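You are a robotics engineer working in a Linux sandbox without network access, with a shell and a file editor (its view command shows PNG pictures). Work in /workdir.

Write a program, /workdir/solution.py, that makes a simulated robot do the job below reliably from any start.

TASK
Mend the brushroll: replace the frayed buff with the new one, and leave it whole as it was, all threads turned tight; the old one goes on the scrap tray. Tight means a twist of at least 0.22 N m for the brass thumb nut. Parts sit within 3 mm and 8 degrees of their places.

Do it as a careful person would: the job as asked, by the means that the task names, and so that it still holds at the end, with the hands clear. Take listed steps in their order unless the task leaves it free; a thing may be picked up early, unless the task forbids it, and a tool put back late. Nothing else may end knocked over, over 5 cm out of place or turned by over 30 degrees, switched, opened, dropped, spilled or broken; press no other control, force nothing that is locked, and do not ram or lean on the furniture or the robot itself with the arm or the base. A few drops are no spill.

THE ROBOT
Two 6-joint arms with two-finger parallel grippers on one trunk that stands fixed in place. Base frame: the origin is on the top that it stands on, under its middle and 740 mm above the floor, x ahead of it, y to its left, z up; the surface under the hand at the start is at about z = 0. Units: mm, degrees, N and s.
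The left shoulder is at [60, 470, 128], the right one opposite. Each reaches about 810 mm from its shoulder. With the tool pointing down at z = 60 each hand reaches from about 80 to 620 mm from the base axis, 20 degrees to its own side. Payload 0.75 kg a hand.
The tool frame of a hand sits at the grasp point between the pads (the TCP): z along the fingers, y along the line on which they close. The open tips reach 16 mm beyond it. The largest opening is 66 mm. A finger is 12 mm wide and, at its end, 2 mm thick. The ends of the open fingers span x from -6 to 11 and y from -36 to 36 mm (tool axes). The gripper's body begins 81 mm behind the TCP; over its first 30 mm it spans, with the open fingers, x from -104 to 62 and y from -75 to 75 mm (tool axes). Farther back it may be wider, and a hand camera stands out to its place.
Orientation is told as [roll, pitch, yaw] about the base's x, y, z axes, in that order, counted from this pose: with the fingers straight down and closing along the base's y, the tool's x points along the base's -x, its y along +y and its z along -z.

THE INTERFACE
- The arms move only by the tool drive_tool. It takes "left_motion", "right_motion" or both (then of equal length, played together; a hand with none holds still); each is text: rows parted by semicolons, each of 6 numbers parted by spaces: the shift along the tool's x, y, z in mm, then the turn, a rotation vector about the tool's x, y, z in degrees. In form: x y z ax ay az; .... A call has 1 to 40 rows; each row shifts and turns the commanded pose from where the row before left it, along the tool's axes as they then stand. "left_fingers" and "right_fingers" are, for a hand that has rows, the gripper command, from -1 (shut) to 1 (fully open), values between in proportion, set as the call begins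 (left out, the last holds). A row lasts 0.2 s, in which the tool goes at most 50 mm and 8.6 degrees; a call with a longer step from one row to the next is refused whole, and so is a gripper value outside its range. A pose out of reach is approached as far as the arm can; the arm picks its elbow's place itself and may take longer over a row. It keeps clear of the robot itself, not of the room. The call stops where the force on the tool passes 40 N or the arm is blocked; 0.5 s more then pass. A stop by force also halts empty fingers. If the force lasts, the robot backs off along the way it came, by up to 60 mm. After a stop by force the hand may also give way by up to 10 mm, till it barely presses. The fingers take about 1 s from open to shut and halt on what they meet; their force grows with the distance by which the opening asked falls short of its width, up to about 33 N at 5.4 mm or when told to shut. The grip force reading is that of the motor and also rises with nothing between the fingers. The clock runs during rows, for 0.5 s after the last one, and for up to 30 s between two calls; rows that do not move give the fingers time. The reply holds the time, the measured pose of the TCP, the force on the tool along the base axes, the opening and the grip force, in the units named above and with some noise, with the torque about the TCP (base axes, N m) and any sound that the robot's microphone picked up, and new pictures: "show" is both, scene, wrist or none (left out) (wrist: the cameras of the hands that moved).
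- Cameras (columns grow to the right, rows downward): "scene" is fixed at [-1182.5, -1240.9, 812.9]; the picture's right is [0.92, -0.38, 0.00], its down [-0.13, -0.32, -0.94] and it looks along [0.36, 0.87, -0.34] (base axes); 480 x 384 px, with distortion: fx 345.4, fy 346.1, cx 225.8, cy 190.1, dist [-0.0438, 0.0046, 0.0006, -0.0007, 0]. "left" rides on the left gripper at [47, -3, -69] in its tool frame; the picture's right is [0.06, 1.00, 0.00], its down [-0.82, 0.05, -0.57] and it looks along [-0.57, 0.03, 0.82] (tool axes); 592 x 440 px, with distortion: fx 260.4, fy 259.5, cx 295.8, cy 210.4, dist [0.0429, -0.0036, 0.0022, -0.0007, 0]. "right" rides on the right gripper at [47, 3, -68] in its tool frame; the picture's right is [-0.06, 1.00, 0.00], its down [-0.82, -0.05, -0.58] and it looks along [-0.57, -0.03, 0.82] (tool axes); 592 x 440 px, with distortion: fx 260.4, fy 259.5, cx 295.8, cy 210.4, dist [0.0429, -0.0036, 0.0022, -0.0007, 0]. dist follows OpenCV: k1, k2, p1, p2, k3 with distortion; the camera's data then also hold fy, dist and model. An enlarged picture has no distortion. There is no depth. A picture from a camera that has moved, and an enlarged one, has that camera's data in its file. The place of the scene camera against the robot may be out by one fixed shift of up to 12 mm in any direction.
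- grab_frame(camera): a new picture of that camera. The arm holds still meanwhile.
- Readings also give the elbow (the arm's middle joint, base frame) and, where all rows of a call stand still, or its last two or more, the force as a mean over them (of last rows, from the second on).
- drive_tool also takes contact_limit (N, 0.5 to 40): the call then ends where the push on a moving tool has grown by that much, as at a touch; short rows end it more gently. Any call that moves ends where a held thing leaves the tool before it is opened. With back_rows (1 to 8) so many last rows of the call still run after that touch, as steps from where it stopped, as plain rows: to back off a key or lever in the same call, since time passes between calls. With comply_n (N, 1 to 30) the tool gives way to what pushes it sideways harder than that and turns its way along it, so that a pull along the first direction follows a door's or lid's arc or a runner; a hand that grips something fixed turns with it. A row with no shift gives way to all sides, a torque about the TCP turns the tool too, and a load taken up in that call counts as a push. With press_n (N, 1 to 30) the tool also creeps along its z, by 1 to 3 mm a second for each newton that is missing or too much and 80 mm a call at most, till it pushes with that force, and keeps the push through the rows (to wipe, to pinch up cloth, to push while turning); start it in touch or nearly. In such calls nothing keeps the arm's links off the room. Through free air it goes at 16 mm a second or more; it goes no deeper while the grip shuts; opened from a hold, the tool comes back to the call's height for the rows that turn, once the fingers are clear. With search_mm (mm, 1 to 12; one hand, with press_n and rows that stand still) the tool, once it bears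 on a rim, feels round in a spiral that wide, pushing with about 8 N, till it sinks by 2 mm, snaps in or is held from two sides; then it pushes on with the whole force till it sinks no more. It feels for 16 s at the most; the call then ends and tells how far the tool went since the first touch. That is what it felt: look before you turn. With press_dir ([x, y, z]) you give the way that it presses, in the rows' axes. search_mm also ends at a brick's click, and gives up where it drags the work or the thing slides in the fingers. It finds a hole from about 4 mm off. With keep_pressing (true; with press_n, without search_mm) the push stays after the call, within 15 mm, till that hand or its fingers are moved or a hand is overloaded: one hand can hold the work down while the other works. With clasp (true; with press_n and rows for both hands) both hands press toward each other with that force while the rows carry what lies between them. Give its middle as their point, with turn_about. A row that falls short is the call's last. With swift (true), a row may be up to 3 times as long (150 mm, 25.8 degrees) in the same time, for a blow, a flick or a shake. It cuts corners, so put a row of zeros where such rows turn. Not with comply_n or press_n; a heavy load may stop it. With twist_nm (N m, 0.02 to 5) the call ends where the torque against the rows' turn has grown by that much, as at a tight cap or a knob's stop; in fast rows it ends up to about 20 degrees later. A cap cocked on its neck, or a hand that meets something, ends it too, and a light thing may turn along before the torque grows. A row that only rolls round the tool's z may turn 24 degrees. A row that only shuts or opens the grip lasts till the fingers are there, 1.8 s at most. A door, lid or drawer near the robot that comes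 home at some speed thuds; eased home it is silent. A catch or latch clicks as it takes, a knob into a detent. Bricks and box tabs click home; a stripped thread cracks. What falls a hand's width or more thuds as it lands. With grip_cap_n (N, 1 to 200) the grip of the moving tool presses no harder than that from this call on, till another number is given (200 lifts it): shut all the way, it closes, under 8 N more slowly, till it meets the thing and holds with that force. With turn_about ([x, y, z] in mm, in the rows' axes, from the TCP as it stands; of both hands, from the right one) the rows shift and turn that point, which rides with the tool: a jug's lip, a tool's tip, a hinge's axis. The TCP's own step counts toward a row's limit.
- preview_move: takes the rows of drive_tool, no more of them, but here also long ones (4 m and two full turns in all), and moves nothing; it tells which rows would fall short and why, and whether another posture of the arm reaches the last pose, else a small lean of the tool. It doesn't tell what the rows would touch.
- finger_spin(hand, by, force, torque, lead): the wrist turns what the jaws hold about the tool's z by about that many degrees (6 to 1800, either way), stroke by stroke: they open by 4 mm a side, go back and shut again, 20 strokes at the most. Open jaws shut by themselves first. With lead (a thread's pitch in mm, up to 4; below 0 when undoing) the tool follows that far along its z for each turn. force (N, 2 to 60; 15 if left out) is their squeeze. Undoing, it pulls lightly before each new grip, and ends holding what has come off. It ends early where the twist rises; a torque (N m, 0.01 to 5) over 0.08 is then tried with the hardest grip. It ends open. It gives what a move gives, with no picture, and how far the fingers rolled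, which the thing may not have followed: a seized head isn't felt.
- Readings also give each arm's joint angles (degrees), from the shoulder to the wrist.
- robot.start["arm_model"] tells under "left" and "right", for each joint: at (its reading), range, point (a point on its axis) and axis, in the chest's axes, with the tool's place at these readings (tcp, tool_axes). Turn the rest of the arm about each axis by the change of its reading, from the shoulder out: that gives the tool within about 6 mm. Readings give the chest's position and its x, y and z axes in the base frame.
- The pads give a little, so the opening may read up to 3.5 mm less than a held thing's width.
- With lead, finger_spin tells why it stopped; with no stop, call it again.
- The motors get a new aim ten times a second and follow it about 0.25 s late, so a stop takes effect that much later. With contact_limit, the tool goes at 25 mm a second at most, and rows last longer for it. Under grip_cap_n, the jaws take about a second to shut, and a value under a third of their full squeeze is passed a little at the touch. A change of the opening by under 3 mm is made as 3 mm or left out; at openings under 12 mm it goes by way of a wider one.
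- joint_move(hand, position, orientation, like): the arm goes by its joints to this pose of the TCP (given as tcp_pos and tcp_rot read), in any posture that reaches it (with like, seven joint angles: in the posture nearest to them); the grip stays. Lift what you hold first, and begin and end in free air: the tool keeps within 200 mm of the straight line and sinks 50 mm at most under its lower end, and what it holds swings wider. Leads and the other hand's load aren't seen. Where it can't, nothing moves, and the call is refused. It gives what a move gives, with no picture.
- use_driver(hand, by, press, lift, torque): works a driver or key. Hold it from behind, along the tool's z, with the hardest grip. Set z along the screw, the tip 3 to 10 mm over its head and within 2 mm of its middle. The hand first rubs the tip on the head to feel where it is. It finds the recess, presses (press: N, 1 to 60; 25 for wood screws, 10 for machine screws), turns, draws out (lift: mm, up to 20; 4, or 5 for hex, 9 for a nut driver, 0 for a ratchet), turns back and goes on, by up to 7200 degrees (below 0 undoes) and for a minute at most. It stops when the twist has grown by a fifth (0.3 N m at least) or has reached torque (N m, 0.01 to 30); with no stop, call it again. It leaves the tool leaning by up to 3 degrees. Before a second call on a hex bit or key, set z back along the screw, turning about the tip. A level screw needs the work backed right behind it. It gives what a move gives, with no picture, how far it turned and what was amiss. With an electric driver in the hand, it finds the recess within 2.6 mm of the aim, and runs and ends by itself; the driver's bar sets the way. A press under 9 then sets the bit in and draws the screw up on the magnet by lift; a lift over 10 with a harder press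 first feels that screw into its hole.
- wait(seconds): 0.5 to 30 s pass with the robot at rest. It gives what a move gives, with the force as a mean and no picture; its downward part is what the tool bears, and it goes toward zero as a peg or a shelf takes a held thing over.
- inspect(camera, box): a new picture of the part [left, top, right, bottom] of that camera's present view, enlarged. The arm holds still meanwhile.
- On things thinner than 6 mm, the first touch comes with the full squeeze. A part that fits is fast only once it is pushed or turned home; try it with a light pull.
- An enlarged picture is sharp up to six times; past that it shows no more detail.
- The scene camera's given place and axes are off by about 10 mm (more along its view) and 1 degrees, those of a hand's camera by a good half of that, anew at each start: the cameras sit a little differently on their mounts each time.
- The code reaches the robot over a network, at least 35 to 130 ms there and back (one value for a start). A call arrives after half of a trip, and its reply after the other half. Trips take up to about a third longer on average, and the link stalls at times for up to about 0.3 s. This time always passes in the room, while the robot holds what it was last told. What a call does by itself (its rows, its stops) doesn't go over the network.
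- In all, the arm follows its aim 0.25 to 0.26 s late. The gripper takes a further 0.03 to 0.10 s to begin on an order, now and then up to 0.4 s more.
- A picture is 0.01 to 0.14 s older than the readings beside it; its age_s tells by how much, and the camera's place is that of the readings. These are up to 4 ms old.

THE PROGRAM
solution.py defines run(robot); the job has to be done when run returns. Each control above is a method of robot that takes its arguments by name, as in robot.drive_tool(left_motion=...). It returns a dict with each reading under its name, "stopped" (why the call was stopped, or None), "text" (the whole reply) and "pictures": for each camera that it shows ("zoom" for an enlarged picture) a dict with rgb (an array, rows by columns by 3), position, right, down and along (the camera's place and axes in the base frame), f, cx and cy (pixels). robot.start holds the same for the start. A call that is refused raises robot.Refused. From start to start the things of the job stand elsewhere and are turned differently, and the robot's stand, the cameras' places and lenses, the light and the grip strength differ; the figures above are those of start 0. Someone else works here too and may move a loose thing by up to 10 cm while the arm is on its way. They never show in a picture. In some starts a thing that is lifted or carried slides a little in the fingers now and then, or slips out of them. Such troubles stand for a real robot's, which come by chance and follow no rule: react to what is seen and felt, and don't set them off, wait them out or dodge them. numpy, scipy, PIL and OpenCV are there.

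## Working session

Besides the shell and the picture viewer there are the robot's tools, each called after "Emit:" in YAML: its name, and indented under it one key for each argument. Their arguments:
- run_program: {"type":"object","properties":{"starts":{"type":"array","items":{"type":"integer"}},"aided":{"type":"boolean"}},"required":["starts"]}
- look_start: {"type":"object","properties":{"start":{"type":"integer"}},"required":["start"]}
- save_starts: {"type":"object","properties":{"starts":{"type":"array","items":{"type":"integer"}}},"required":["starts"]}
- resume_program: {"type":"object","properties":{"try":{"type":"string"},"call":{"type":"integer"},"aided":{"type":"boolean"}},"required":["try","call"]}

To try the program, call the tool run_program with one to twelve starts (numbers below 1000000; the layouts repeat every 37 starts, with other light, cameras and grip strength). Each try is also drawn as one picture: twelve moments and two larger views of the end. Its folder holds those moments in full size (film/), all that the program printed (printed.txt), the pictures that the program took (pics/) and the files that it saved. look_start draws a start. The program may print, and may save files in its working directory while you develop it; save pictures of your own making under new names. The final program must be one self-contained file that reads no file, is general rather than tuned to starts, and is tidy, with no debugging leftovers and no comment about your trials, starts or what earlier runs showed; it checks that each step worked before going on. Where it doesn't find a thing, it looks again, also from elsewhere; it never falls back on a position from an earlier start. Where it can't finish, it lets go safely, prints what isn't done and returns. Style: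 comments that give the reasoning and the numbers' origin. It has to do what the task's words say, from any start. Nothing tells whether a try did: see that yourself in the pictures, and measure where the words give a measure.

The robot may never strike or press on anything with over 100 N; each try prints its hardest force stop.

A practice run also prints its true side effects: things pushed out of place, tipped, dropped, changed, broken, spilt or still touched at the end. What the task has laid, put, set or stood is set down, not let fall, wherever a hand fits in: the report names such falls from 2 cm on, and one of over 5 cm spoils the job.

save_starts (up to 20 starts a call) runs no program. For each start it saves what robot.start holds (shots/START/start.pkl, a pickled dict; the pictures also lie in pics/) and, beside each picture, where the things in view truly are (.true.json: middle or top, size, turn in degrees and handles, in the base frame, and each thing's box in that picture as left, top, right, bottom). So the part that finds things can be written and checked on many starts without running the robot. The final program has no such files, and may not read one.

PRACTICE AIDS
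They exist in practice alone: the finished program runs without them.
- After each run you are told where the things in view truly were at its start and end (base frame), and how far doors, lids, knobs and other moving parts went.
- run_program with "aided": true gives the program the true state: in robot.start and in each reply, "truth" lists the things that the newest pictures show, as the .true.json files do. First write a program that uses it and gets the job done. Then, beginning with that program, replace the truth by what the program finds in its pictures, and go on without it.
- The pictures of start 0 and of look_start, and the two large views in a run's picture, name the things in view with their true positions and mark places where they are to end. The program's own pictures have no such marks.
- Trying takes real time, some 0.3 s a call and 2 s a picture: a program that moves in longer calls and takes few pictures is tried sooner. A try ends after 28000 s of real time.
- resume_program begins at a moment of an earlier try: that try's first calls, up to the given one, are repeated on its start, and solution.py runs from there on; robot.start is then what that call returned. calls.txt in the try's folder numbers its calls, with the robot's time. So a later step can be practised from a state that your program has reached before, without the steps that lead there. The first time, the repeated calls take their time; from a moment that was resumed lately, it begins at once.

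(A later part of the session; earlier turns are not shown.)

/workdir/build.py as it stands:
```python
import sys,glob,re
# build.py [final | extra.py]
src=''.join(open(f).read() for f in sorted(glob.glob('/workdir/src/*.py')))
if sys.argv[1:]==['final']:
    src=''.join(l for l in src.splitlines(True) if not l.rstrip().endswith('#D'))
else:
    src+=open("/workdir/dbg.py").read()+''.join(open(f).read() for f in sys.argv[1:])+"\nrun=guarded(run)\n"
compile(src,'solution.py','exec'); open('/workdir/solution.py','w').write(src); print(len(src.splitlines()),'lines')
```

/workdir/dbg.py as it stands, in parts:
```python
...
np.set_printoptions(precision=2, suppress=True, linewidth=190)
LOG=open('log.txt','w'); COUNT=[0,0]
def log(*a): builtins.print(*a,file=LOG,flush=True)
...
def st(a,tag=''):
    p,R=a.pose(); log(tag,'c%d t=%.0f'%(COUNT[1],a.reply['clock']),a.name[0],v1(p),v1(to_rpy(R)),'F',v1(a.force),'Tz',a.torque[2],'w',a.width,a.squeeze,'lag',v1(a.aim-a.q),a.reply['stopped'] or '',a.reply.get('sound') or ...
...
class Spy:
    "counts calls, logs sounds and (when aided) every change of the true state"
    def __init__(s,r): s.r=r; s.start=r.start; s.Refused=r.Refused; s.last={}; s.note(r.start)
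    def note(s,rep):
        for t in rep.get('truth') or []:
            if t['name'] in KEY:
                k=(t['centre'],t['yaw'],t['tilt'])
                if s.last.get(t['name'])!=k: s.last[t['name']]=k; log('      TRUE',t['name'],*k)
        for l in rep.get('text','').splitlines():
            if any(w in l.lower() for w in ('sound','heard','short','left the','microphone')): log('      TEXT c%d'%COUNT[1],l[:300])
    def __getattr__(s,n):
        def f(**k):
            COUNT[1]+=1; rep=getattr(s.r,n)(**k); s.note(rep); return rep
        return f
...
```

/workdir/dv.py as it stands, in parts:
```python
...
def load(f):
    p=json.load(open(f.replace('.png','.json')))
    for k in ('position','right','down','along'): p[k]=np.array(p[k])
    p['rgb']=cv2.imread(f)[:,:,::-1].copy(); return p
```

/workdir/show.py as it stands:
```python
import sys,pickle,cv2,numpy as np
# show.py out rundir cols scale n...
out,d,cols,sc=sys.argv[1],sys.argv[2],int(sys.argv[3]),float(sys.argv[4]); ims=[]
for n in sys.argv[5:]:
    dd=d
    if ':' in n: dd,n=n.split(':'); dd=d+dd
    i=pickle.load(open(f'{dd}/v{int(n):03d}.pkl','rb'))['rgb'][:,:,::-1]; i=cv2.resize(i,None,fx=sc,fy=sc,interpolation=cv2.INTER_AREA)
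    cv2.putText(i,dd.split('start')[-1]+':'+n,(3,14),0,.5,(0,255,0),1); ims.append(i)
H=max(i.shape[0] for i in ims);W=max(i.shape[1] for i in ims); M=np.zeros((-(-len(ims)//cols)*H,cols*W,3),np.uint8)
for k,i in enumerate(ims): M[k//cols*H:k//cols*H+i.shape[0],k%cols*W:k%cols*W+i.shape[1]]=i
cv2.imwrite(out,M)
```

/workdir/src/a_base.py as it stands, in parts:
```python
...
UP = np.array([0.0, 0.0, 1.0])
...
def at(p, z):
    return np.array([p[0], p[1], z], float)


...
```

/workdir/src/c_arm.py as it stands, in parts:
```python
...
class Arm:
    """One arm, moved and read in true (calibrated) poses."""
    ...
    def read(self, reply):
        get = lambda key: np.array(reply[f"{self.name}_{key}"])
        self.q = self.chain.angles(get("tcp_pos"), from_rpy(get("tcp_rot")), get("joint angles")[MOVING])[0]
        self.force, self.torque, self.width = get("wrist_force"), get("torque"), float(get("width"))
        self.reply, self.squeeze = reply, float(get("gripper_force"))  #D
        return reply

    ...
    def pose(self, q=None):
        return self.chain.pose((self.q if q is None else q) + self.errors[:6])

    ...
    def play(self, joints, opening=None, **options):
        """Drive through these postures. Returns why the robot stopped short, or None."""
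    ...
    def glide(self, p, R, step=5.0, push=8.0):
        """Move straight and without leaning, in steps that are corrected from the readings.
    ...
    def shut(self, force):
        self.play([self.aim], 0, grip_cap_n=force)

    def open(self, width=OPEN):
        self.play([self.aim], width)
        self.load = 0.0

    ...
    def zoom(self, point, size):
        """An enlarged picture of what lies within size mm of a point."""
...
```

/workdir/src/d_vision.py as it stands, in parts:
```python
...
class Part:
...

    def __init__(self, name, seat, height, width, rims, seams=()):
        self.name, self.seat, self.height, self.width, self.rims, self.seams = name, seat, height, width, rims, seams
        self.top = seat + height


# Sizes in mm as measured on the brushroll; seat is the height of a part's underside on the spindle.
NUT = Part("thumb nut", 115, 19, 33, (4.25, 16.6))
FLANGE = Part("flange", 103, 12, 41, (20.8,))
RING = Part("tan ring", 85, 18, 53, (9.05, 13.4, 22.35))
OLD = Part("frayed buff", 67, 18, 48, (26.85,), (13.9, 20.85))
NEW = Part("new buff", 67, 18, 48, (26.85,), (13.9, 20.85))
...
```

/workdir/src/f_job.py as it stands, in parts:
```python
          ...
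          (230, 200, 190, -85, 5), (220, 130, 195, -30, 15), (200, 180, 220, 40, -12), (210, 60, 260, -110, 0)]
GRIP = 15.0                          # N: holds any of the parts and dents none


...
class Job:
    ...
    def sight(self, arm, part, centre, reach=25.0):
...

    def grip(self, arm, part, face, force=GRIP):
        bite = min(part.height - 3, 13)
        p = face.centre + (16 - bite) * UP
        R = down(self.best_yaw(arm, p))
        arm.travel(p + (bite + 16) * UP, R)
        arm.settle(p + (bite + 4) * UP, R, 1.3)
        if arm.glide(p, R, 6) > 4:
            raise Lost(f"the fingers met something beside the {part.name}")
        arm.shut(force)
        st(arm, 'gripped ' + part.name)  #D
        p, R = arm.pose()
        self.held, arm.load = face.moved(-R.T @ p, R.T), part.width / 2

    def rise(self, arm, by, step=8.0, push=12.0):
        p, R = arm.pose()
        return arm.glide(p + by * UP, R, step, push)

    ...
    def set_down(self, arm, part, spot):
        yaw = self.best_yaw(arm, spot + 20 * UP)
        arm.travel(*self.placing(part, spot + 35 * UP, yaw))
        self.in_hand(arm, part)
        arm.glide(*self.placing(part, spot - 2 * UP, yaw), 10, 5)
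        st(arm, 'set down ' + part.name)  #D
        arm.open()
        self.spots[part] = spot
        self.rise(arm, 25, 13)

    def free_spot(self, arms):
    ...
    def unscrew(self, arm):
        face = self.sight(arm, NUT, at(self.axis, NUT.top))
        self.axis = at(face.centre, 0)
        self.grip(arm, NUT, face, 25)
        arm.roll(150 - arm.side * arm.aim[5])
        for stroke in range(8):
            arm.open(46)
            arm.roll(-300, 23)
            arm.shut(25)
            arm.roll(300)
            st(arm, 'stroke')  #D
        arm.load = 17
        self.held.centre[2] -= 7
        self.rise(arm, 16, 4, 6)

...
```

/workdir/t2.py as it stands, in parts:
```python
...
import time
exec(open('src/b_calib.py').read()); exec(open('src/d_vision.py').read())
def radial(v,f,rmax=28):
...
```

```bash
cd /workdir && grep -v "^      TEXT" runs/015_start4/log.txt | cut -c1-170 | sed -n '8,200p' | grep -v "^  File\|^    [~a-z]"; grep TEXT runs/015_start4/log.txt | head -5
```

```text
calib 0.2422642031541275 [6150, 5251] [-0.42 -0.29  0.34  1.62 -1.18 -0.56 -9.03  1.91  2.34  0.05  0.25 -0.  ] [-0.36 -0.19  0.01  0.25  0.18  1.76  1.08 -5.82 -6.03  0.
stand [194. -90.   0.] tray [ 370. -100.    0.]
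  SEE sight v017 thumb nut [194.6 -90.7 133.7] n [ 0. -0.  1.] share 0.94 score 0.80 side -27.7
  settled 1 [0.62 0.   0.07] [-0.25 -0.01 70.43] [-0.28 -1.4  -0.6   0.43 -0.31 -0.4   0.12 -0.14  0.22  1.06 -0.14  0.24]
   glide c43 t=82 r [195.3 -90.8 147.9] [-0.3 -0.0 70.4] F [-0.5 0.4 1.5] Tz -0.02 w 66.0 0.1 lag [-0.1 -0.1 0.2 0.8 -0.3 -0.1]  
   glide c44 t=84 r [195.2 -91.2 142.5] [-0.3 0.1 70.4] F [-1.3 0.2 0.9] Tz -0.02 w 66.0 0.1 lag [-0.1 -0.1 0.3 0.9 -0.4 -0.2]  
   glide c45 t=84 r [195.3 -91.1 136.5] [-0.3 -0.0 70.4] F [0.6 -0.5 1.0] Tz 0.02 w 66.0 0.1 lag [-0.1 -0.1 0.2 1.0 -0.3 -0.2]  
gripped thumb nut c46 t=86 r [194.8 -90.9 135.5] [-0.2 0.1 70.5] F [0.0 -0.9 1.8] Tz 0.02 w 32.6 22.0 lag [-0.1 -0.2 0.1 0.9 -0.2 -0.1]  
      TRUE brass thumb nut [193.0, -90.0, 125.0] 57.0 0
      TRUE brass thumb nut [193.0, -90.0, 126.0] -5.0 0
stroke c51 t=99 r [194.2 -91.4 135.0] [0.2 -0.3 -142.6] F [0.1 -0.7 6.5] Tz -0.07 w 32.3 21.7 lag [-0.1 -0.3 0.1 0.8 -0.4 -1.3]  
      TRUE brass thumb nut [193.0, -90.0, 127.0] -66.0 0
stroke c55 t=109 r [194.0 -91.6 134.6] [0.2 -0.4 -142.6] F [-1.7 -1.6 4.5] Tz -0.1 w 32.3 22.5 lag [-0.1 -0.3 0.1 0.7 -0.4 -1.2]  
      TRUE brass thumb nut [193.0, -90.0, 128.0] -127.0 0
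stroke c59 t=119 r [194.2 -91.8 134.9] [0.3 -0.3 -142.5] F [-1.5 -0.3 7.2] Tz -0.07 w 32.3 22.3 lag [-0.1 -0.3 0.1 0.9 -0.4 -1.2]  
      TRUE brass thumb nut [193.0, -90.0, 129.0] 173.0 0
stroke c63 t=129 r [193.6 -91.9 134.2] [0.4 -0.6 -142.5] F [-1.2 -3.0 6.7] Tz -0.08 w 32.3 22.0 lag [-0.2 -0.4 0.2 0.8 -0.6 -1.2]  
      TRUE brass thumb nut [193.0, -90.0, 130.0] 112.0 0
stroke c67 t=140 r [195.0 -91.0 134.6] [0.2 -0.2 -142.6] F [-0.3 0.7 0.9] Tz -0.06 w 32.3 22.6 lag [-0.0 -0.4 0.2 0.8 -0.2 -1.2]  
      TRUE brass thumb nut [193.0, -90.0, 131.0] 52.0 0
stroke c71 t=149 r [193.7 -92.1 134.0] [0.4 -0.5 -142.2] F [-1.7 -2.5 7.1] Tz -0.13 w 32.3 22.1 lag [-0.2 -0.4 0.0 0.8 -0.5 -1.0]  
      TRUE brass thumb nut [193.0, -90.0, 131.0] 53.0 0
      TRUE brass thumb nut [193.0, -90.0, 132.0] -8.0 0
stroke c75 t=159 r [194.6 -91.6 134.6] [0.3 -0.4 -142.5] F [0.8 -0.6 3.4] Tz -0.06 w 32.3 22.0 lag [-0.0 -0.4 0.2 0.8 -0.4 -1.1]  
      TRUE brass thumb nut [193.0, -90.0, 132.0] -68.0 1
stroke c79 t=169 r [194.5 -91.6 133.6] [0.2 -0.4 -142.4] F [0.9 0.5 1.1] Tz 0.0 w 30.9 22.7 lag [-0.0 -0.4 -0.0 0.7 -0.2 -1.0]  
      TRUE brass thumb nut [193.0, -90.0, 136.0] -68.0 1
   glide c80 t=170 r [194.3 -91.5 137.6] [0.2 -0.4 -142.2] F [-0.1 1.7 -1.9] Tz 0.04 w 30.9 22.9 lag [-0.1 -1.4 -0.6 0.7 -0.1 0.1]  
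      TRUE brass thumb nut [193.0, -90.0, 139.0] -68.0 0
   glide c81 t=171 r [194.1 -91.5 140.9] [0.2 -0.4 -142.2] F [-0.2 0.9 -3.0] Tz 0.04 w 30.9 23.1 lag [-0.1 -1.4 -0.7 0.7 -0.0 0.1]  
      TRUE brass thumb nut [193.0, -90.0, 143.0] -67.0 0
   glide c82 t=172 r [194.3 -91.6 144.8] [0.2 -0.4 -142.2] F [0.0 1.8 -2.9] Tz 0.06 w 31.3 0.1 lag [-0.1 -1.4 -0.7 0.7 0.0 0.1]  
      TRUE brass thumb nut [193.0, -90.0, 147.0] -67.0 0
   glide c83 t=173 r [194.1 -91.0 149.1] [0.2 -0.4 -142.2] F [0.6 0.1 -3.5] Tz 0.04 w 30.9 22.9 lag [-0.2 -1.5 -0.5 0.7 -0.1 0.0]  
      TRUE brass thumb nut [301.0, -214.0, 47.0] 122.0 1
  SEE hand v018 thumb nut [-0.2 0.3 -7.5] n [-0. -0. -1.] share 0.99 score 0.84 side -8.5
      TRUE brass thumb nut [301.0, -213.0, 41.0] 121.0 1
   glide c86 t=181 r [302.5 -215.2 44.4] [-0.6 -0.1 46.2] F [-0.3 1.0 0.9] Tz 0.01 w 30.9 22.9 lag [-0.2 0.1 0.4 0.8 -0.4 -0.5]  
      TRUE brass thumb nut [301.0, -214.0, 33.0] 121.0 1
   glide c87 t=182 r [302.1 -215.6 35.5] [-0.5 -0.0 46.1] F [-0.6 0.6 0.3] Tz 0.0 w 30.9 23.2 lag [-0.3 0.0 0.3 0.9 -0.5 -0.6]  
      TRUE brass thumb nut [302.0, -214.0, 25.0] 121.0 0
   glide c88 t=183 r [302.7 -215.4 27.9] [-0.4 -0.0 45.9] F [0.4 0.8 1.3] Tz 0.0 w 30.9 23.0 lag [-0.2 -0.1 0.6 0.9 -0.8 -0.8]  
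      TRUE brass thumb nut [301.0, -214.0, 16.0] 121.0 1
   glide c89 t=184 r [302.1 -216.0 19.2] [-0.1 -0.5 46.0] F [-0.3 0.3 0.9] Tz -0.03 w 30.9 22.7 lag [-0.1 0.2 0.2 0.7 -0.3 -0.6]  
      TRUE brass thumb nut [302.0, -214.0, 14.0] 121.0 1
   glide c90 t=185 r [302.7 -215.9 16.6] [-0.1 -0.6 46.1] F [-4.0 -2.9 19.4] Tz -0.08 w 30.9 23.4 lag [-0.2 1.0 0.6 0.6 -1.4 -0.6]  
set down thumb nut c90 t=185 r [302.7 -215.9 16.6] [-0.1 -0.6 46.1] F [-4.0 -2.9 19.4] Tz -0.08 w 30.9 23.4 lag [-0.2 1.0 0.6 0.6 -1.4 -0.6]  
      TRUE brass thumb nut [301.0, -212.0, 10.0] 120.0 0
   glide c92 t=188 r [303.3 -213.4 31.9] [-0.3 -1.2 46.2] F [-0.4 0.0 -1.8] Tz 0.01 w 66.0 0.1 lag [0.0 -1.1 -0.4 0.9 -0.2 -0.3]  
   glide c93 t=189 r [303.0 -213.4 44.8] [-0.3 -1.2 46.1] F [0.0 0.2 -2.3] Tz -0.01 w 66.0 0.0 lag [-0.0 -1.1 -0.4 0.8 -0.3 -0.6]  
  SEE sight v019 flange [194.3 -91.0 115.1] n [-0.01  0.02  1.  ] share 0.97 score 0.91 side 1.3
  settled 0 [ 0.81 -0.82 -0.29] [-0.06  0.   70.31] [-0.16 -1.4  -0.6   0.49 -0.22 -0.47  0.12 -0.06  0.06  1.06 -0.14  0.24]
   glide c100 t=199 r [194.9 -91.6 131.7] [-0.1 -0.0 70.4] F [-0.2 0.5 0.9] Tz -0.01 w 66.0 0.0 lag [-0.0 0.0 0.2 0.8 -0.4 -0.1]  
   glide c101 t=200 r [195.5 -90.7 126.8] [-0.1 -0.0 70.4] F [-0.4 0.8 1.2] Tz 0.0 w 66.0 0.0 lag [0.1 -0.2 0.3 0.8 -0.4 -0.1]  
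   glide c102 t=201 r [195.1 -91.4 122.3] [-0.1 0.1 70.3] F [-0.3 0.7 1.2] Tz -0.01 w 66.0 0.1 lag [0.1 -0.1 0.3 0.8 -0.4 -0.2]  
gripped flange c103 t=203 r [194.7 -91.3 121.9] [0.1 0.2 70.3] F [0.6 -0.6 6.8] Tz -0.02 w 40.8 13.0 lag [0.1 -0.2 0.3 0.6 -0.4 -0.1]  
      TRUE clamping flange [193.0, -90.0, 114.0] -89.0 0
   glide c104 t=204 r [194.7 -91.1 127.0] [0.2 0.3 70.3] F [0.9 2.0 -2.7] Tz 0.02 w 40.8 12.8 lag [0.0 -1.5 -0.4 0.7 -0.3 -0.0]  
      TRUE clamping flange [193.0, -90.0, 118.0] -89.0 0
   glide c105 t=205 r [194.5 -91.4 130.9] [0.1 0.3 70.1] F [0.2 0.1 -2.5] Tz 0.02 w 40.8 13.5 lag [-0.0 -1.5 -0.6 0.8 -0.2 -0.3]  
      TRUE clamping flange [193.0, -90.0, 123.0] -89.0 0
   glide c106 t=206 r [194.6 -91.0 136.0] [0.1 0.3 70.1] F [0.1 -0.6 -3.4] Tz 0.06 w 40.8 12.1 lag [-0.0 -1.5 -0.5 0.8 -0.3 -0.3]  
      TRUE clamping flange [193.0, -90.0, 128.0] -89.0 0
   glide c107 t=207 r [194.7 -90.9 140.7] [0.2 0.3 70.1] F [0.9 -0.5 -3.1] Tz 0.01 w 40.8 13.1 lag [0.0 -1.5 -0.4 0.7 -0.3 -0.2]  
      TRUE clamping flange [193.0, -90.0, 132.0] -89.0 0
   glide c108 t=208 r [194.9 -90.8 145.4] [0.2 0.3 70.1] F [1.1 0.5 -2.0] Tz 0.02 w 40.8 12.7 lag [0.0 -1.6 -0.4 0.7 -0.3 -0.2]  
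      TRUE clamping flange [193.0, -91.0, 136.0] -89.0 0
   glide c109 t=209 r [194.3 -91.7 149.4] [0.2 0.3 70.1] F [-0.1 0.2 -1.8] Tz 0.03 w 40.8 13.1 lag [0.0 -1.4 -0.6 0.7 -0.1 -0.2]  
      TRUE clamping flange [193.0, -91.0, 142.0] -89.0 0
   glide c110 t=210 r [194.3 -91.6 155.0] [0.1 0.3 70.1] F [-0.2 0.5 -2.3] Tz 0.02 w 40.8 12.4 lag [-0.1 -1.4 -0.5 0.8 -0.3 -0.3]  
      TRUE clamping flange [220.0, -253.0, 43.0] -115.0 1
  SEE hand v020 flange [0.1 0.4 7.2] n [ 0.    0.01 -1.  ] share 0.96 score 0.91 side -20.3
      TRUE clamping flange [221.0, -252.0, 36.0] -115.0 1
   glide c113 t=215 r [221.9 -253.6 49.7] [0.5 -0.5 43.6] F [-0.3 0.5 1.3] Tz 0.04 w 40.8 12.9 lag [0.3 0.1 0.6 0.8 -0.7 -0.1]  
      TRUE clamping flange [220.0, -253.0, 26.0] -115.0 1
   glide c114 t=216 r [220.6 -255.1 39.4] [0.5 -0.6 43.6] F [1.1 0.7 0.9] Tz 0.07 w 40.8 12.9 lag [0.5 0.5 0.3 0.8 -0.6 0.0]  
      TRUE clamping flange [219.0, -254.0, 14.0] -115.0 0
   glide c115 t=217 r [220.5 -255.4 27.6] [0.4 0.1 43.5] F [0.9 -0.8 1.0] Tz 0.03 w 40.8 12.7 lag [0.7 0.3 0.5 0.8 -0.7 0.0]  
      TRUE clamping flange [219.0, -253.0, 6.0] -116.0 0
   glide c116 t=218 r [219.7 -254.8 19.5] [0.4 0.0 43.4] F [-0.4 -2.7 9.1] Tz 0.04 w 40.8 13.0 lag [0.8 0.7 0.4 0.8 -0.8 -0.2]  
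set down flange c116 t=218 r [219.7 -254.8 19.5] [0.4 0.0 43.4] F [-0.4 -2.7 9.1] Tz 0.04 w 40.8 13.0 lag [0.8 0.7 0.4 0.8 -0.8 -0.2]  
   glide c118 t=220 r [220.8 -253.5 36.7] [0.5 -0.6 43.3] F [-0.9 0.6 -2.2] Tz 0.03 w 65.6 0.0 lag [-0.0 -0.6 -0.4 0.8 -0.3 -0.3]  
   glide c119 t=221 r [220.5 -254.0 46.8] [0.4 -0.3 43.1] F [-0.3 0.6 -2.8] Tz 0.01 w 65.6 0.0 lag [-0.0 -0.7 -0.4 0.8 -0.2 -0.5]  
  SEE sight v021 tan ring [194.3 -91.0 103.9] n [-0.    0.01  1.  ] share 0.95 score 0.64 side 0.5
  settled 0 [0.23 0.75 0.37] [-0.05 -0.2  70.4 ] [-0.19 -1.4  -0.6   0.55 -0.09 -0.6   0.12 -0.05  0.13  1.06 -0.14  0.24]
   glide c126 t=231 r [194.5 -90.8 118.9] [-0.1 -0.1 70.4] F [-0.5 -0.1 1.1] Tz 0.02 w 65.6 0.1 lag [-0.0 0.0 0.1 0.8 -0.2 -0.2]  
   glide c127 t=232 r [194.2 -91.3 113.3] [-0.1 0.4 70.3] F [-0.5 -0.2 1.5] Tz 0.01 w 65.6 0.1 lag [-0.1 -0.2 0.5 0.9 -0.8 -0.4]  
   glide c128 t=233 r [194.3 -91.2 106.5] [-0.1 0.4 70.3] F [-0.3 1.0 1.8] Tz 0.08 w 65.6 0.1 lag [-0.1 -0.3 0.6 0.9 -0.9 -0.4]  
gripped tan ring c129 t=234 r [194.5 -91.5 104.9] [-0.1 0.4 70.4] F [0.1 -0.8 3.1] Tz -0.02 w 52.4 12.4 lag [-0.0 -0.4 0.3 0.9 -0.6 -0.3]  
      TRUE tan bristle ring [193.0, -90.0, 99.0] -89.0 0
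   glide c130 t=235 r [194.6 -91.9 110.1] [-0.2 0.6 70.4] F [0.7 0.7 -3.2] Tz 0.0 w 52.4 13.2 lag [-0.1 -1.4 -0.5 0.9 -0.5 -0.2]  
      TRUE tan bristle ring [194.0, -90.0, 103.0] -89.0 0
   glide c131 t=236 r [195.0 -91.2 113.9] [-0.2 0.7 70.4] F [0.2 -0.4 -3.5] Tz 0.0 w 52.4 12.3 lag [-0.0 -1.7 -0.3 0.9 -0.7 -0.2]  
      TRUE tan bristle ring [194.0, -90.0, 107.0] -89.0 0
   glide c132 t=237 r [194.8 -91.5 118.1] [-0.2 0.6 70.4] F [0.1 0.6 -3.1] Tz -0.05 w 52.4 12.8 lag [-0.0 -1.6 -0.3 0.9 -0.6 -0.2]  
      TRUE tan bristle ring [194.0, -90.0, 112.0] -89.0 0
   glide c133 t=238 r [195.0 -91.2 122.6] [-0.2 0.6 70.4] F [0.5 0.0 -2.7] Tz -0.05 w 52.4 12.4 lag [-0.0 -1.7 -0.3 0.9 -0.6 -0.2]  
      TRUE tan bristle ring [193.0, -90.0, 116.0] -89.0 0
   glide c134 t=239 r [194.4 -91.9 127.2] [-0.2 0.4 70.2] F [0.5 -0.1 -2.1] Tz 0.02 w 52.4 12.6 lag [-0.1 -1.4 -0.7 0.9 -0.3 -0.4]  
      TRUE tan bristle ring [193.0, -90.0, 121.0] -89.0 0
   glide c135 t=240 r [194.6 -92.1 132.2] [-0.2 0.3 70.2] F [-0.3 -0.2 -2.5] Tz -0.03 w 52.4 12.4 lag [-0.0 -1.3 -0.7 0.9 -0.2 -0.5]  
      TRUE tan bristle ring [194.0, -89.0, 126.0] -89.0 0
   glide c136 t=241 r [195.1 -90.9 137.5] [-0.2 0.1 70.2] F [0.1 0.2 -2.1] Tz -0.02 w 52.4 12.6 lag [-0.0 -1.3 -0.7 0.9 -0.0 -0.5]  
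      TRUE tan bristle ring [193.0, -89.0, 131.0] -89.0 0
   glide c137 t=242 r [194.5 -91.1 142.0] [-0.1 0.5 70.2] F [0.2 0.4 -2.2] Tz -0.05 w 52.4 13.3 lag [-0.0 -1.5 -0.4 0.8 -0.3 -0.5]  
      TRUE tan bristle ring [193.0, -89.0, 135.0] -89.0 0
   glide c138 t=243 r [194.5 -90.6 146.1] [-0.1 0.6 70.3] F [0.4 0.8 -1.1] Tz 0.01 w 52.4 12.6 lag [-0.1 -1.7 -0.3 0.8 -0.4 -0.4]  
      TRUE tan bristle ring [193.0, -90.0, 141.0] -89.0 0
   glide c139 t=244 r [194.2 -91.7 151.5] [-0.1 0.6 70.3] F [-0.3 0.3 -1.7] Tz -0.02 w 52.4 11.8 lag [-0.1 -1.6 -0.3 0.8 -0.5 -0.4]  
      TRUE tan bristle ring [193.0, -90.0, 145.0] -89.0 0
   glide c140 t=245 r [194.1 -91.4 156.0] [-0.1 0.4 70.3] F [0.5 -0.6 -1.4] Tz 0.0 w 52.4 12.0 lag [-0.1 -1.5 -0.4 0.8 -0.3 -0.4]  
      TRUE tan bristle ring [95.0, -220.0, 45.0] -87.0 1
  SEE hand v022 tan ring [-0.6 0.4 1.6] n [-0.  0. -1.] share 0.99 score 0.72 side -21.1
      TRUE tan bristle ring [95.0, -220.0, 37.0] -87.0 1
   glide c143 t=250 r [95.8 -221.8 48.3] [-0.6 0.0 72.4] F [-0.7 0.3 1.0] Tz -0.02 w 52.4 12.7 lag [-0.0 0.2 0.3 1.3 -0.5 -0.8]  
      TRUE tan bristle ring [93.0, -219.0, 27.0] -87.0 0
   glide c144 t=251 r [94.7 -221.3 37.9] [-0.2 -0.1 72.1] F [-0.6 1.2 0.9] Tz -0.05 w 52.4 12.3 lag [0.1 0.1 0.2 1.1 -0.5 -0.9]  
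      TRUE tan bristle ring [93.0, -220.0, 17.0] -87.0 0
   glide c145 t=252 r [94.8 -221.8 27.9] [-0.2 -0.1 72.2] F [0.2 -0.6 1.3] Tz -0.01 w 52.4 12.7 lag [0.2 0.2 0.0 1.3 -0.5 -1.1]  
      TRUE tan bristle ring [94.0, -218.0, 9.0] -87.0 0
   glide c146 t=253 r [94.9 -220.6 19.7] [-0.1 -0.3 72.3] F [0.5 -0.4 4.2] Tz 0.01 w 52.4 12.3 lag [0.4 0.3 0.2 1.5 -0.7 -1.3]  
      TRUE tan bristle ring [93.0, -218.0, 9.0] -86.0 0
   glide c147 t=254 r [94.6 -220.5 19.6] [-0.1 -0.2 72.7] F [2.7 -4.0 13.3] Tz 0.01 w 52.4 12.4 lag [0.5 0.4 0.3 1.7 -0.9 -1.2]  
set down tan ring c147 t=254 r [94.6 -220.5 19.6] [-0.1 -0.2 72.7] F [2.7 -4.0 13.3] Tz 0.01 w 52.4 12.4 lag [0.5 0.4 0.3 1.7 -0.9 -1.2]  
   glide c149 t=257 r [94.9 -218.9 35.1] [0.1 -0.8 72.6] F [-0.1 -0.3 -2.8] Tz -0.02 w 66.0 0.0 lag [-0.1 -0.9 -0.5 0.9 -0.4 -0.3]  
   glide c150 t=258 r [95.1 -219.2 46.7] [0.2 -1.0 72.5] F [-0.6 0.7 -2.4] Tz 0.0 w 66.0 0.1 lag [0.1 -0.6 -0.7 0.8 -0.1 -0.2]  
  SEE sight v023 frayed buff [194.2 -91.0 85.0] n [-0.01 -0.01  1.  ] share 0.90 score 0.71 side -2.0
  settled 0 [-0.12 -0.46 -0.77] [ 0.12  0.41 70.39] [-0.12 -1.4  -0.6   0.41 -0.43 -0.59  0.12 -0.27  0.28  1.06 -0.14  0.24]
   glide c157 t=268 r [194.5 -91.7 99.3] [-0.1 0.5 70.4] F [-0.3 1.1 2.0] Tz 0.03 w 66.0 0.1 lag [-0.0 -0.3 0.5 0.9 -0.8 -0.3]  
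   glide c158 t=269 r [195.1 -90.5 94.4] [-0.1 -0.1 70.3] F [0.2 0.9 1.5] Tz 0.0 w 66.0 0.1 lag [0.0 -0.2 0.4 0.9 -0.6 -0.4]  
   glide c159 t=270 r [195.3 -90.5 89.0] [-0.1 -0.1 70.2] F [-0.2 1.1 1.8] Tz 0.04 w 66.0 0.1 lag [0.1 -0.3 0.5 0.8 -0.7 -0.4]  
      TRUE frayed buff [193.0, -90.0, 76.0] -88.0 0
gripped frayed buff c160 t=272 r [195.3 -90.3 88.3] [-0.1 -0.1 70.8] F [1.9 -0.8 7.4] Tz 0.3 w 48.3 14.3 lag [0.1 -0.4 0.5 0.8 -0.6 0.2]  
      TRUE frayed buff [193.0, -91.0, 78.0] -88.0 0
   glide c161 t=273 r [195.0 -91.2 90.1] [-0.2 0.3 70.6] F [0.4 -0.5 -3.5] Tz 0.05 w 48.3 13.7 lag [-0.1 -1.7 -0.8 0.9 -0.0 -0.5]  
      TRUE brushroll stand [193.0, -91.0, 65.0] -89.0 0
      TRUE frayed buff [193.0, -91.0, 80.0] -88.0 0
   glide c162 t=274 r [195.1 -91.2 93.0] [-0.2 0.3 70.5] F [1.3 2.2 -8.8] Tz -0.25 w 48.3 14.1 lag [-0.0 -2.0 -1.0 0.9 0.3 -0.7]  
      TRUE brushroll stand [193.0, -92.0, 65.0] -89.0 0
      TRUE frayed buff [193.0, -92.0, 85.0] -88.0 0
   glide c163 t=274 r [194.4 -92.1 97.7] [0.0 0.8 70.8] F [-0.9 0.5 -5.4] Tz 0.03 w 48.3 14.1 lag [-0.0 -2.3 -1.1 0.7 0.1 -0.5]  
      TRUE brushroll stand [192.0, -92.0, 65.0] -88.0 0
      TRUE frayed buff [192.0, -92.0, 90.0] -87.0 0
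   glide c164 t=276 r [194.3 -92.4 102.7] [0.0 0.8 70.9] F [-2.0 0.8 -16.8] Tz -0.02 w 48.3 14.2 lag [-0.0 -2.5 -1.4 0.7 0.1 -0.4]  
Traceback (most recent call last):
<run_path>.Trouble: the frayed buff is stuck
```

```bash
cd /workdir && python - <<'EOF'
s=open('dbg.py').read()
s=s.replace('''    def __init__(s,r): s.r=r; s.start=r.start; s.Refused=r.Refused; s.last={}; s.note(r.start)''','''    def __init__(s,r):
        s.r=r; s.Refused=r.Refused; s.last={}; s.old=open('/workdir/runs/%s/replies.pkl'%REPLAY[0],'rb') if REPLAY else None
        s.start=pickle.load(s.old) if REPLAY else r.start; s.out=open('replies.pkl','wb'); s.note(s.start)''')
s=s.replace('''    def note(s,rep):
''','''    def note(s,rep):
        pickle.dump(rep,s.out); s.out.flush()
''')
s=s.replace("rep=getattr(s.r,n)(**k)","rep=pickle.load(s.old) if REPLAY and COUNT[1]<=REPLAY[1] else getattr(s.r,n)(**k)")
s=s.replace("COUNT=[0,0]","COUNT=[0,0]; REPLAY=None")
open('dbg.py','w').write(s)
EOF
cat > e11.py <<'EOF'
def run(robot):
    robot=Spy(robot)
    import pickle
    st0=pickle.load(open('/workdir/shots/4/start.pkl','rb')); st0.update({k:v for k,v in robot.start.items() if k!='pictures'}); robot.start=st0
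    a=Arm(robot,'right'); a.errors=np.array([-0.36,-0.19,0.01,0.25,0.18,1.76,1.08,-5.82,-6.03,0,0,0]); a.aim=a.q+[0.1,-0.3,0.5,0.8,-0.7,-0.4]
    a.lags=np.array([-0.12,-1.4,-0.6,0.41,-0.43,-0.59,0.12,-0.27,0.28,1.06,-0.14,0.24]).reshape(2,6)
    for f in (1,2,3,4,6,9,15,3):
        a.shut(f); st(a,'cap %g'%f); a.play([a.aim]*3); st(a,'   '); a.zoom(a.pose()[0],35)
        if COUNT[1]<30: a.open()
    p,R=a.pose(); a.glide(p+70*UP,R,7,12)
EOF
python build.py e11.py
```

```text
973 lines
```

Emit:
resume_program:
  try: "015_start4"
  call: 159
  aided: true

```text
start 4: the program ran to its end; ended at 313 s after 41 calls; force stops 0; side effects: roll felt worn is still touched; picture: runs/016_start4/film.png
truly, at the start (base frame, mm): brushroll stand middle [193.0, -90.0, 65.0], turned -89.0 degrees; black bristle ring middle [193.0, -90.0, 40.0], turned -89.0 degrees; black bristle ring middle [193.0, -90.0, 58.0], turned -89.0 degrees; buff middle [159.0, 35.0, 9.0], turned -81.0 degrees; tan bristle ring middle [193.0, -90.0, 94.0], turned -89.0 degrees; clamping flange middle [193.0, -90.0, 109.0], turned -89.0 degrees; brass thumb nut middle [193.0, -90.0, 124.0], turned -89.0 degrees; frayed buff middle [193.0, -90.0, 76.0], turned -89.0 degrees; scrap tray middle [367.0, -98.0, 12.0], turned -93.0 degrees; fir cut-out middle [259.0, 457.0, 59.0], turned -87.0 degrees; forest cut-out middle [346.0, 432.0, 58.0], turned -87.0 degrees; shortbread middle [371.0, -468.0, 10.0], turned -2.0 degrees; flameless candle middle [351.0, 603.0, 23.0], turned -87.0 degrees; forest scene leaflet middle [503.0, 641.0, 133.0], turned -87.0 degrees; slotted scene base middle [220.0, 625.0, 15.0], turned -87.0 degrees; gift box leaflet middle [558.0,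 -302.0, 133.0], turned 93.0 degrees
truly, at the end (base frame, mm): brushroll stand middle [193.0, -90.0, 65.0], turned -89.0 degrees; black bristle ring middle [193.0, -90.0, 40.0], turned -89.0 degrees; black bristle ring middle [193.0, -90.0, 58.0], turned -89.0 degrees; buff middle [159.0, 35.0, 9.0], turned -81.0 degrees; clamping flange middle [219.0, -253.0, 6.0], turned -116.0 degrees; brass thumb nut middle [301.0, -212.0, 10.0], turned 120.0 degrees; frayed buff middle [193.0, -89.0, 146.0], turned -87.0 degrees; scrap tray middle [367.0, -98.0, 12.0], turned -93.0 degrees; fir cut-out middle [259.0, 457.0, 59.0], turned -87.0 degrees; moose cut-out middle [178.0, 400.0, 41.0], turned -87.0 degrees; forest cut-out middle [346.0, 432.0, 58.0], turned -87.0 degrees; slotted scene base middle [220.0, 625.0, 15.0], turned -87.0 degrees; flameless candle middle [351.0, 603.0, 23.0], turned -87.0 degrees; brushroll leaflet middle [543.0, 200.0, 133.0], turned -83.0 degrees; forest scene leaflet middle [503.0, 641.0, 133.0], turned -87.0 degrees; gift box leaflet middle [558.0, -302.0, 133.0], turned 93.0 degrees
```

```bash
cd /workdir && grep -v TRUE runs/016_start4/log.txt | sed 's/ lag.*//'; python show.py m1.png runs/016_start4 3 0.6 1 5 7
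```

```text
cap 1 c1 t=272 r [195.6 -90.4 88.6] [-0.2 -0.1 70.3] F [0.7 -0.6 1.3] Tz -0.05 w 51.7 1.7
    c2 t=273 r [195.6 -90.4 88.6] [-0.2 -0.1 70.3] F [-0.3 -0.6 1.6] Tz -0.05 w 51.3 2.5
cap 2 c5 t=276 r [195.2 -90.2 88.3] [-0.1 -0.1 70.2] F [-0.2 0.7 1.5] Tz -0.06 w 51.3 1.6
    c6 t=277 r [195.2 -90.2 88.3] [-0.1 -0.1 70.2] F [-0.1 -0.1 2.0] Tz -0.03 w 51.3 1.8
cap 3 c9 t=280 r [195.3 -90.5 88.2] [-0.1 -0.0 70.3] F [0.7 -0.6 2.6] Tz -0.02 w 51.3 8.5
    c10 t=281 r [195.3 -90.8 87.2] [-0.1 -0.1 70.5] F [-0.5 1.1 3.0] Tz 0.02 w 49.6 3.6
cap 4 c13 t=284 r [194.3 -93.2 85.2] [-0.1 0.4 70.4] F [-0.5 -1.3 -0.1] Tz 0.34 w 48.6 11.0
    c14 t=285 r [194.3 -93.2 85.2] [-0.1 0.4 70.5] F [-1.3 -2.6 0.2] Tz 0.02 w 49.0 4.5
cap 6 c17 t=288 r [194.4 -93.3 85.2] [-0.2 0.4 70.3] F [-1.4 -1.7 0.1] Tz -0.01 w 50.3 3.4
    c18 t=289 r [194.3 -93.3 85.2] [-0.2 0.5 70.4] F [-0.1 -0.9 0.0] Tz -0.02 w 49.0 4.2
cap 9 c21 t=293 r [194.8 -91.9 85.4] [-0.1 -0.0 70.4] F [-0.2 1.2 0.5] Tz -0.02 w 48.6 8.3
    c22 t=294 r [194.8 -91.7 85.4] [-0.1 -0.1 70.5] F [0.0 1.1 2.1] Tz -0.01 w 48.3 6.8
cap 15 c25 t=297 r [194.5 -92.5 84.9] [-0.2 0.2 70.7] F [-1.1 -1.7 0.6] Tz 0.29 w 47.9 15.2
    c26 t=298 r [194.5 -92.4 84.9] [-0.2 0.1 70.3] F [-1.0 -0.7 0.1] Tz -0.02 w 47.9 14.7
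cap 3 c29 t=302 r [194.5 -92.5 85.1] [-0.1 0.2 70.3] F [-0.6 0.2 5.3] Tz 0.02 w 49.0 10.6
    c30 t=303 r [194.5 -92.4 85.1] [-0.1 0.2 70.1] F [0.2 -0.4 1.2] Tz -0.01 w 49.3 3.7
   glide c32 t=304 r [194.4 -92.7 91.4] [-0.1 0.4 69.9] F [-0.1 0.7 -3.0] Tz 0.04 w 49.3 4.2
   glide c33 t=305 r [194.4 -92.8 98.7] [-0.1 0.3 69.9] F [0.3 -0.3 -2.5] Tz 0.0 w 49.3 3.9
   glide c34 t=306 r [194.4 -92.7 105.4] [-0.1 0.3 69.9] F [0.6 0.0 -2.2] Tz -0.01 w 49.3 4.1
   glide c35 t=307 r [194.2 -92.7 112.6] [-0.1 0.3 69.9] F [0.1 0.3 -2.6] Tz 0.0 w 49.3 4.2
   glide c36 t=308 r [194.4 -92.8 120.1] [-0.1 0.3 69.9] F [-0.3 0.8 -1.8] Tz 0.02 w 49.3 4.1
   glide c37 t=309 r [194.2 -92.9 126.8] [-0.1 0.3 69.9] F [0.1 0.6 -2.1] Tz -0.01 w 49.3 4.3
   glide c38 t=310 r [194.0 -92.8 133.4] [-0.1 0.3 69.9] F [0.1 0.3 -2.8] Tz -0.01 w 49.3 4.2
   glide c39 t=311 r [193.9 -93.3 140.4] [-0.1 0.3 69.9] F [0.4 1.5 -2.4] Tz 0.01 w 49.3 3.8
   glide c40 t=312 r [194.4 -92.1 147.9] [-0.1 0.1 69.9] F [0.3 0.5 -1.6] Tz -0.04 w 49.3 4.2
   glide c41 t=313 r [194.4 -92.0 155.1] [-0.1 0.1 69.9] F [0.1 0.6 -1.8] Tz -0.08 w 49.3 3.7
```

View /workdir/m1.png

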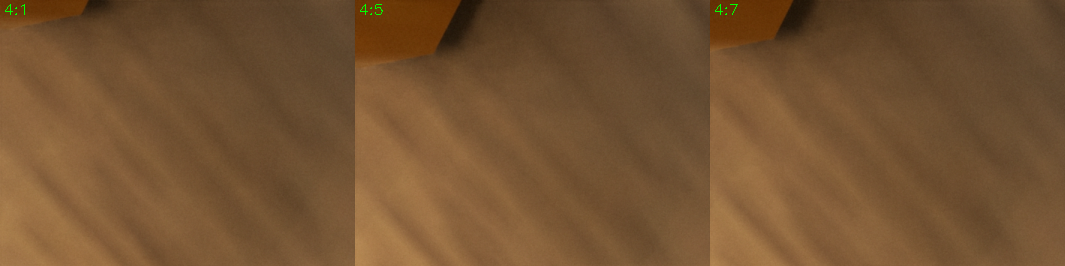

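```bash
cd /workdir && python - <<'EOF'
s=open('src/d_vision.py').read()
s=s.replace('''    def __init__(self, name, seat, height, width, rims, seams=()):
        self.name, self.seat, self.height, self.width, self.rims, self.seams = name, seat, height, width, rims, seams
        self.top = seat + height''','''    def __init__(self, name, seat, height, width, grip, rims, seams=()):
        self.name, self.seat, self.height, self.width, self.grip = name, seat, height, width, grip
        self.top, self.rims, self.seams = seat + height, rims, seams''')
s=s.replace('19, 33, (','19, 33, 25, (').replace('12, 41, (','12, 41, 20, (').replace('18, 53, (','18, 53, 15, (').replace('18, 48, (','18, 52, 2.5, (').replace('0, 6, (','0, 6, 0, (')
open('src/d_vision.py','w').write(s)
s=open('src/f_job.py').read()
s=s.replace('''GRIP = 15.0                          # N: holds any of the parts and dents none
''','').replace(', face, force=GRIP)',', face)').replace('arm.shut(force)','arm.shut(part.grip)').replace('NUT, face, 25)','NUT, face)')
s=s.replace('''        arm.load = 17
        self.held.centre[2] -= 7
''','''        arm.open()
        self.rise(arm, 25, 13)
        self.grip(arm, NUT, self.sight(arm, NUT, at(self.axis, NUT.top + 7), 8))
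''')
open('src/f_job.py','w').write(s)
s=open('src/c_arm.py').read()
s=s.replace("self.play([self.aim], 0, grip_cap_n=force)","self.play([self.aim] * (5 if force < 8 else 1), 0, grip_cap_n=force)")
open('src/c_arm.py','w').write(s)
EOF
python build.py
cat > lg <<'EOF'
#!/bin/bash
# lg rundir [regex-to-drop]
grep -v "${2:-TRUE\|glide\|stroke}" /workdir/runs/$1/log.txt | sed 's/ lag \[[^]]*\]//; s/\(settled [0-9]* \[[^]]*\]\).*/\1/; s/  */ /g' | cut -c1-150
EOF
chmod +x lg
```

```text
963 lines
```

Emit:
run_program:
  starts: [4]
  aided: true

```text
start 4: the program ran to its end; ended at 345 s after 220 calls; force stops 0; side effects: none; picture: runs/017_start4/film.png
truly, at the start (base frame, mm): brushroll stand middle [193.0, -90.0, 65.0], turned -89.0 degrees; black bristle ring middle [193.0, -90.0, 40.0], turned -89.0 degrees; black bristle ring middle [193.0, -90.0, 58.0], turned -89.0 degrees; buff middle [159.0, 35.0, 9.0], turned -81.0 degrees; tan bristle ring middle [193.0, -90.0, 94.0], turned -89.0 degrees; clamping flange middle [193.0, -90.0, 109.0], turned -89.0 degrees; brass thumb nut middle [193.0, -90.0, 124.0], turned -89.0 degrees; frayed buff middle [193.0, -90.0, 76.0], turned -89.0 degrees; scrap tray middle [367.0, -98.0, 12.0], turned -93.0 degrees; fir cut-out middle [259.0, 457.0, 59.0], turned -87.0 degrees; forest cut-out middle [346.0, 432.0, 58.0], turned -87.0 degrees; shortbread middle [371.0, -468.0, 10.0], turned -2.0 degrees; flameless candle middle [351.0, 603.0, 23.0], turned -87.0 degrees; forest scene leaflet middle [503.0, 641.0, 133.0], turned -87.0 degrees; slotted scene base middle [220.0, 625.0, 15.0], turned -87.0 degrees; gift box leaflet middle [558.0, -302.0, 133.0], turned 93.0 degrees
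truly, at the end (base frame, mm): brushroll stand middle [193.0, -90.0, 65.0], turned -89.0 degrees; black bristle ring middle [193.0, -90.0, 40.0], turned -89.0 degrees; black bristle ring middle [193.0, -90.0, 58.0], turned -89.0 degrees; buff middle [194.0, 77.0, 9.0], turned -92.0 degrees; tan bristle ring middle [282.0, -228.0, 9.0], turned -112.0 degrees; clamping flange middle [140.0, -246.0, 6.0], turned -89.0 degrees; brass thumb nut middle [60.0, -186.0, 10.0], turned -46.0 degrees; frayed buff middle [370.0, -102.0, 13.0], turned -67.0 degrees; scrap tray middle [367.0, -98.0, 12.0], turned -93.0 degrees; moose cut-out middle [178.0, 400.0, 41.0], turned -87.0 degrees; forest cut-out middle [346.0, 432.0, 58.0], turned -87.0 degrees; slotted scene base middle [220.0, 625.0, 15.0], turned -87.0 degrees; flameless candle middle [351.0, 603.0, 23.0], turned -87.0 degrees; brushroll leaflet middle [543.0, 200.0, 133.0], turned -83.0 degrees; forest scene leaflet middle [503.0, 641.0, 133.0], turned -87.0 degrees; gift box leaflet middle [558.0, -302.0, 133.0], turned 93.0 degrees
CRASH Lost('the new buff is not in the hand')
```

```bash
cd /workdir && ./lg 017_start4 | tail -32 | head -18;  ./lg 017_start4 XX | grep -A22 "sight.*new buff"; python show.py m1.png runs/017_start4 3 0.6 25 26 27
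```

```text
set down flange c135 t=235 r [141.4 -247.6 18.1] [-0.4 0.2 70.0] F [-0.5 -0.9 6.9] Tz 0.06 w 40.5 19.5 
 SEE sight v022 tan ring [194.1 -90.6 104.1] n [0. 0.01 1. ] share 0.94 score 0.62 side 0.5
 settled 0 [ 0.88 -0.6 0.2 ]
gripped tan ring c148 t=253 r [194.4 -91.6 105.1] [-0.1 0.3 70.2] F [0.4 -1.4 0.4] Tz -0.02 w 52.4 12.7 
 SEE hand v023 tan ring [-0.1 0.2 2.3] n [-0. -0. -1.] share 0.98 score 0.72 side -19.9
set down tan ring c165 t=272 r [282.5 -229.6 21.3] [-0.2 -0.2 47.3] F [-1.2 -0.5 7.3] Tz 0.0 w 52.4 13.1 
 SEE sight v024 frayed buff [194.0 -90.7 84.9] n [-0.01 -0.01 1. ] share 0.90 score 0.70 side -2.0
 settled 0 [-0.4 -0.44 -1.02]
gripped frayed buff c178 t=290 r [194.9 -90.9 87.2] [-0.2 -0.0 70.5] F [0.2 -0.7 3.4] Tz -0.01 w 51.3 1.6 
 SEE hand v025 frayed buff [-2.6 0.7 7.6] n [ 0.09 0. -1. ] share 0.96 score 0.55 side -23.3
set down frayed buff c201 t=315 r [371.3 -102.7 27.3] [-0.1 5.5 89.9] F [-1.7 -4.5 2.0] Tz 0.04 w 49.6 3.7 
 SEE sight v026 new buff [160.5 33.9 18.0] n [-0. 0. 1.] share 1.00 score 0.93 side 8.8
 settled 1 [ 0.27 -0.05 -0.74]
gripped new buff c216 t=340 r [161.0 32.4 17.5] [0.0 0.2 88.8] F [0.4 1.3 0.2] Tz 0.0 w 0.0 10.7 
 SEE tip v027 spindle's tip [194.5 -90.5 130.0] n [ 0. -0. 1.] share 1.00 score 0.97 side 0.8
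Traceback (most recent call last):
 File "solution.py", line 958, in g
 try: f(robot)
gripped new buff c216 t=340 r [161.0 32.4 17.5] [0.0 0.2 88.8] F [0.4 1.3 0.2] Tz 0.0 w 0.0 10.7 
 glide c217 t=341 r [160.7 32.8 27.0] [0.1 0.3 88.8] F [-0.3 0.7 -1.3] Tz -0.01 w 0.0 10.3 
 glide c218 t=342 r [160.6 32.8 36.5] [0.1 0.3 88.8] F [0.4 0.7 -2.1] Tz -0.03 w 0.0 10.8 
 SEE tip v027 spindle's tip [194.5 -90.5 130.0] n [ 0. -0. 1.] share 1.00 score 0.97 side 0.8
Traceback (most recent call last):
 File "solution.py", line 958, in g
 try: f(robot)
 ~^^^^^^^
 File "solution.py", line 922, in run
 Job(robot).work()
 ~~~~~~~~~~~~~~~^^
 File "solution.py", line 917, in work
 self.screw_on(arm) if part is NUT else self.put_on(arm, part)
 ~~~~~~~~~~~^^^^^^^^^^^
 File "solution.py", line 859, in put_on
 self.in_hand(arm, part)
 ~~~~~~~~~~~~^^^^^^^^^^^
```

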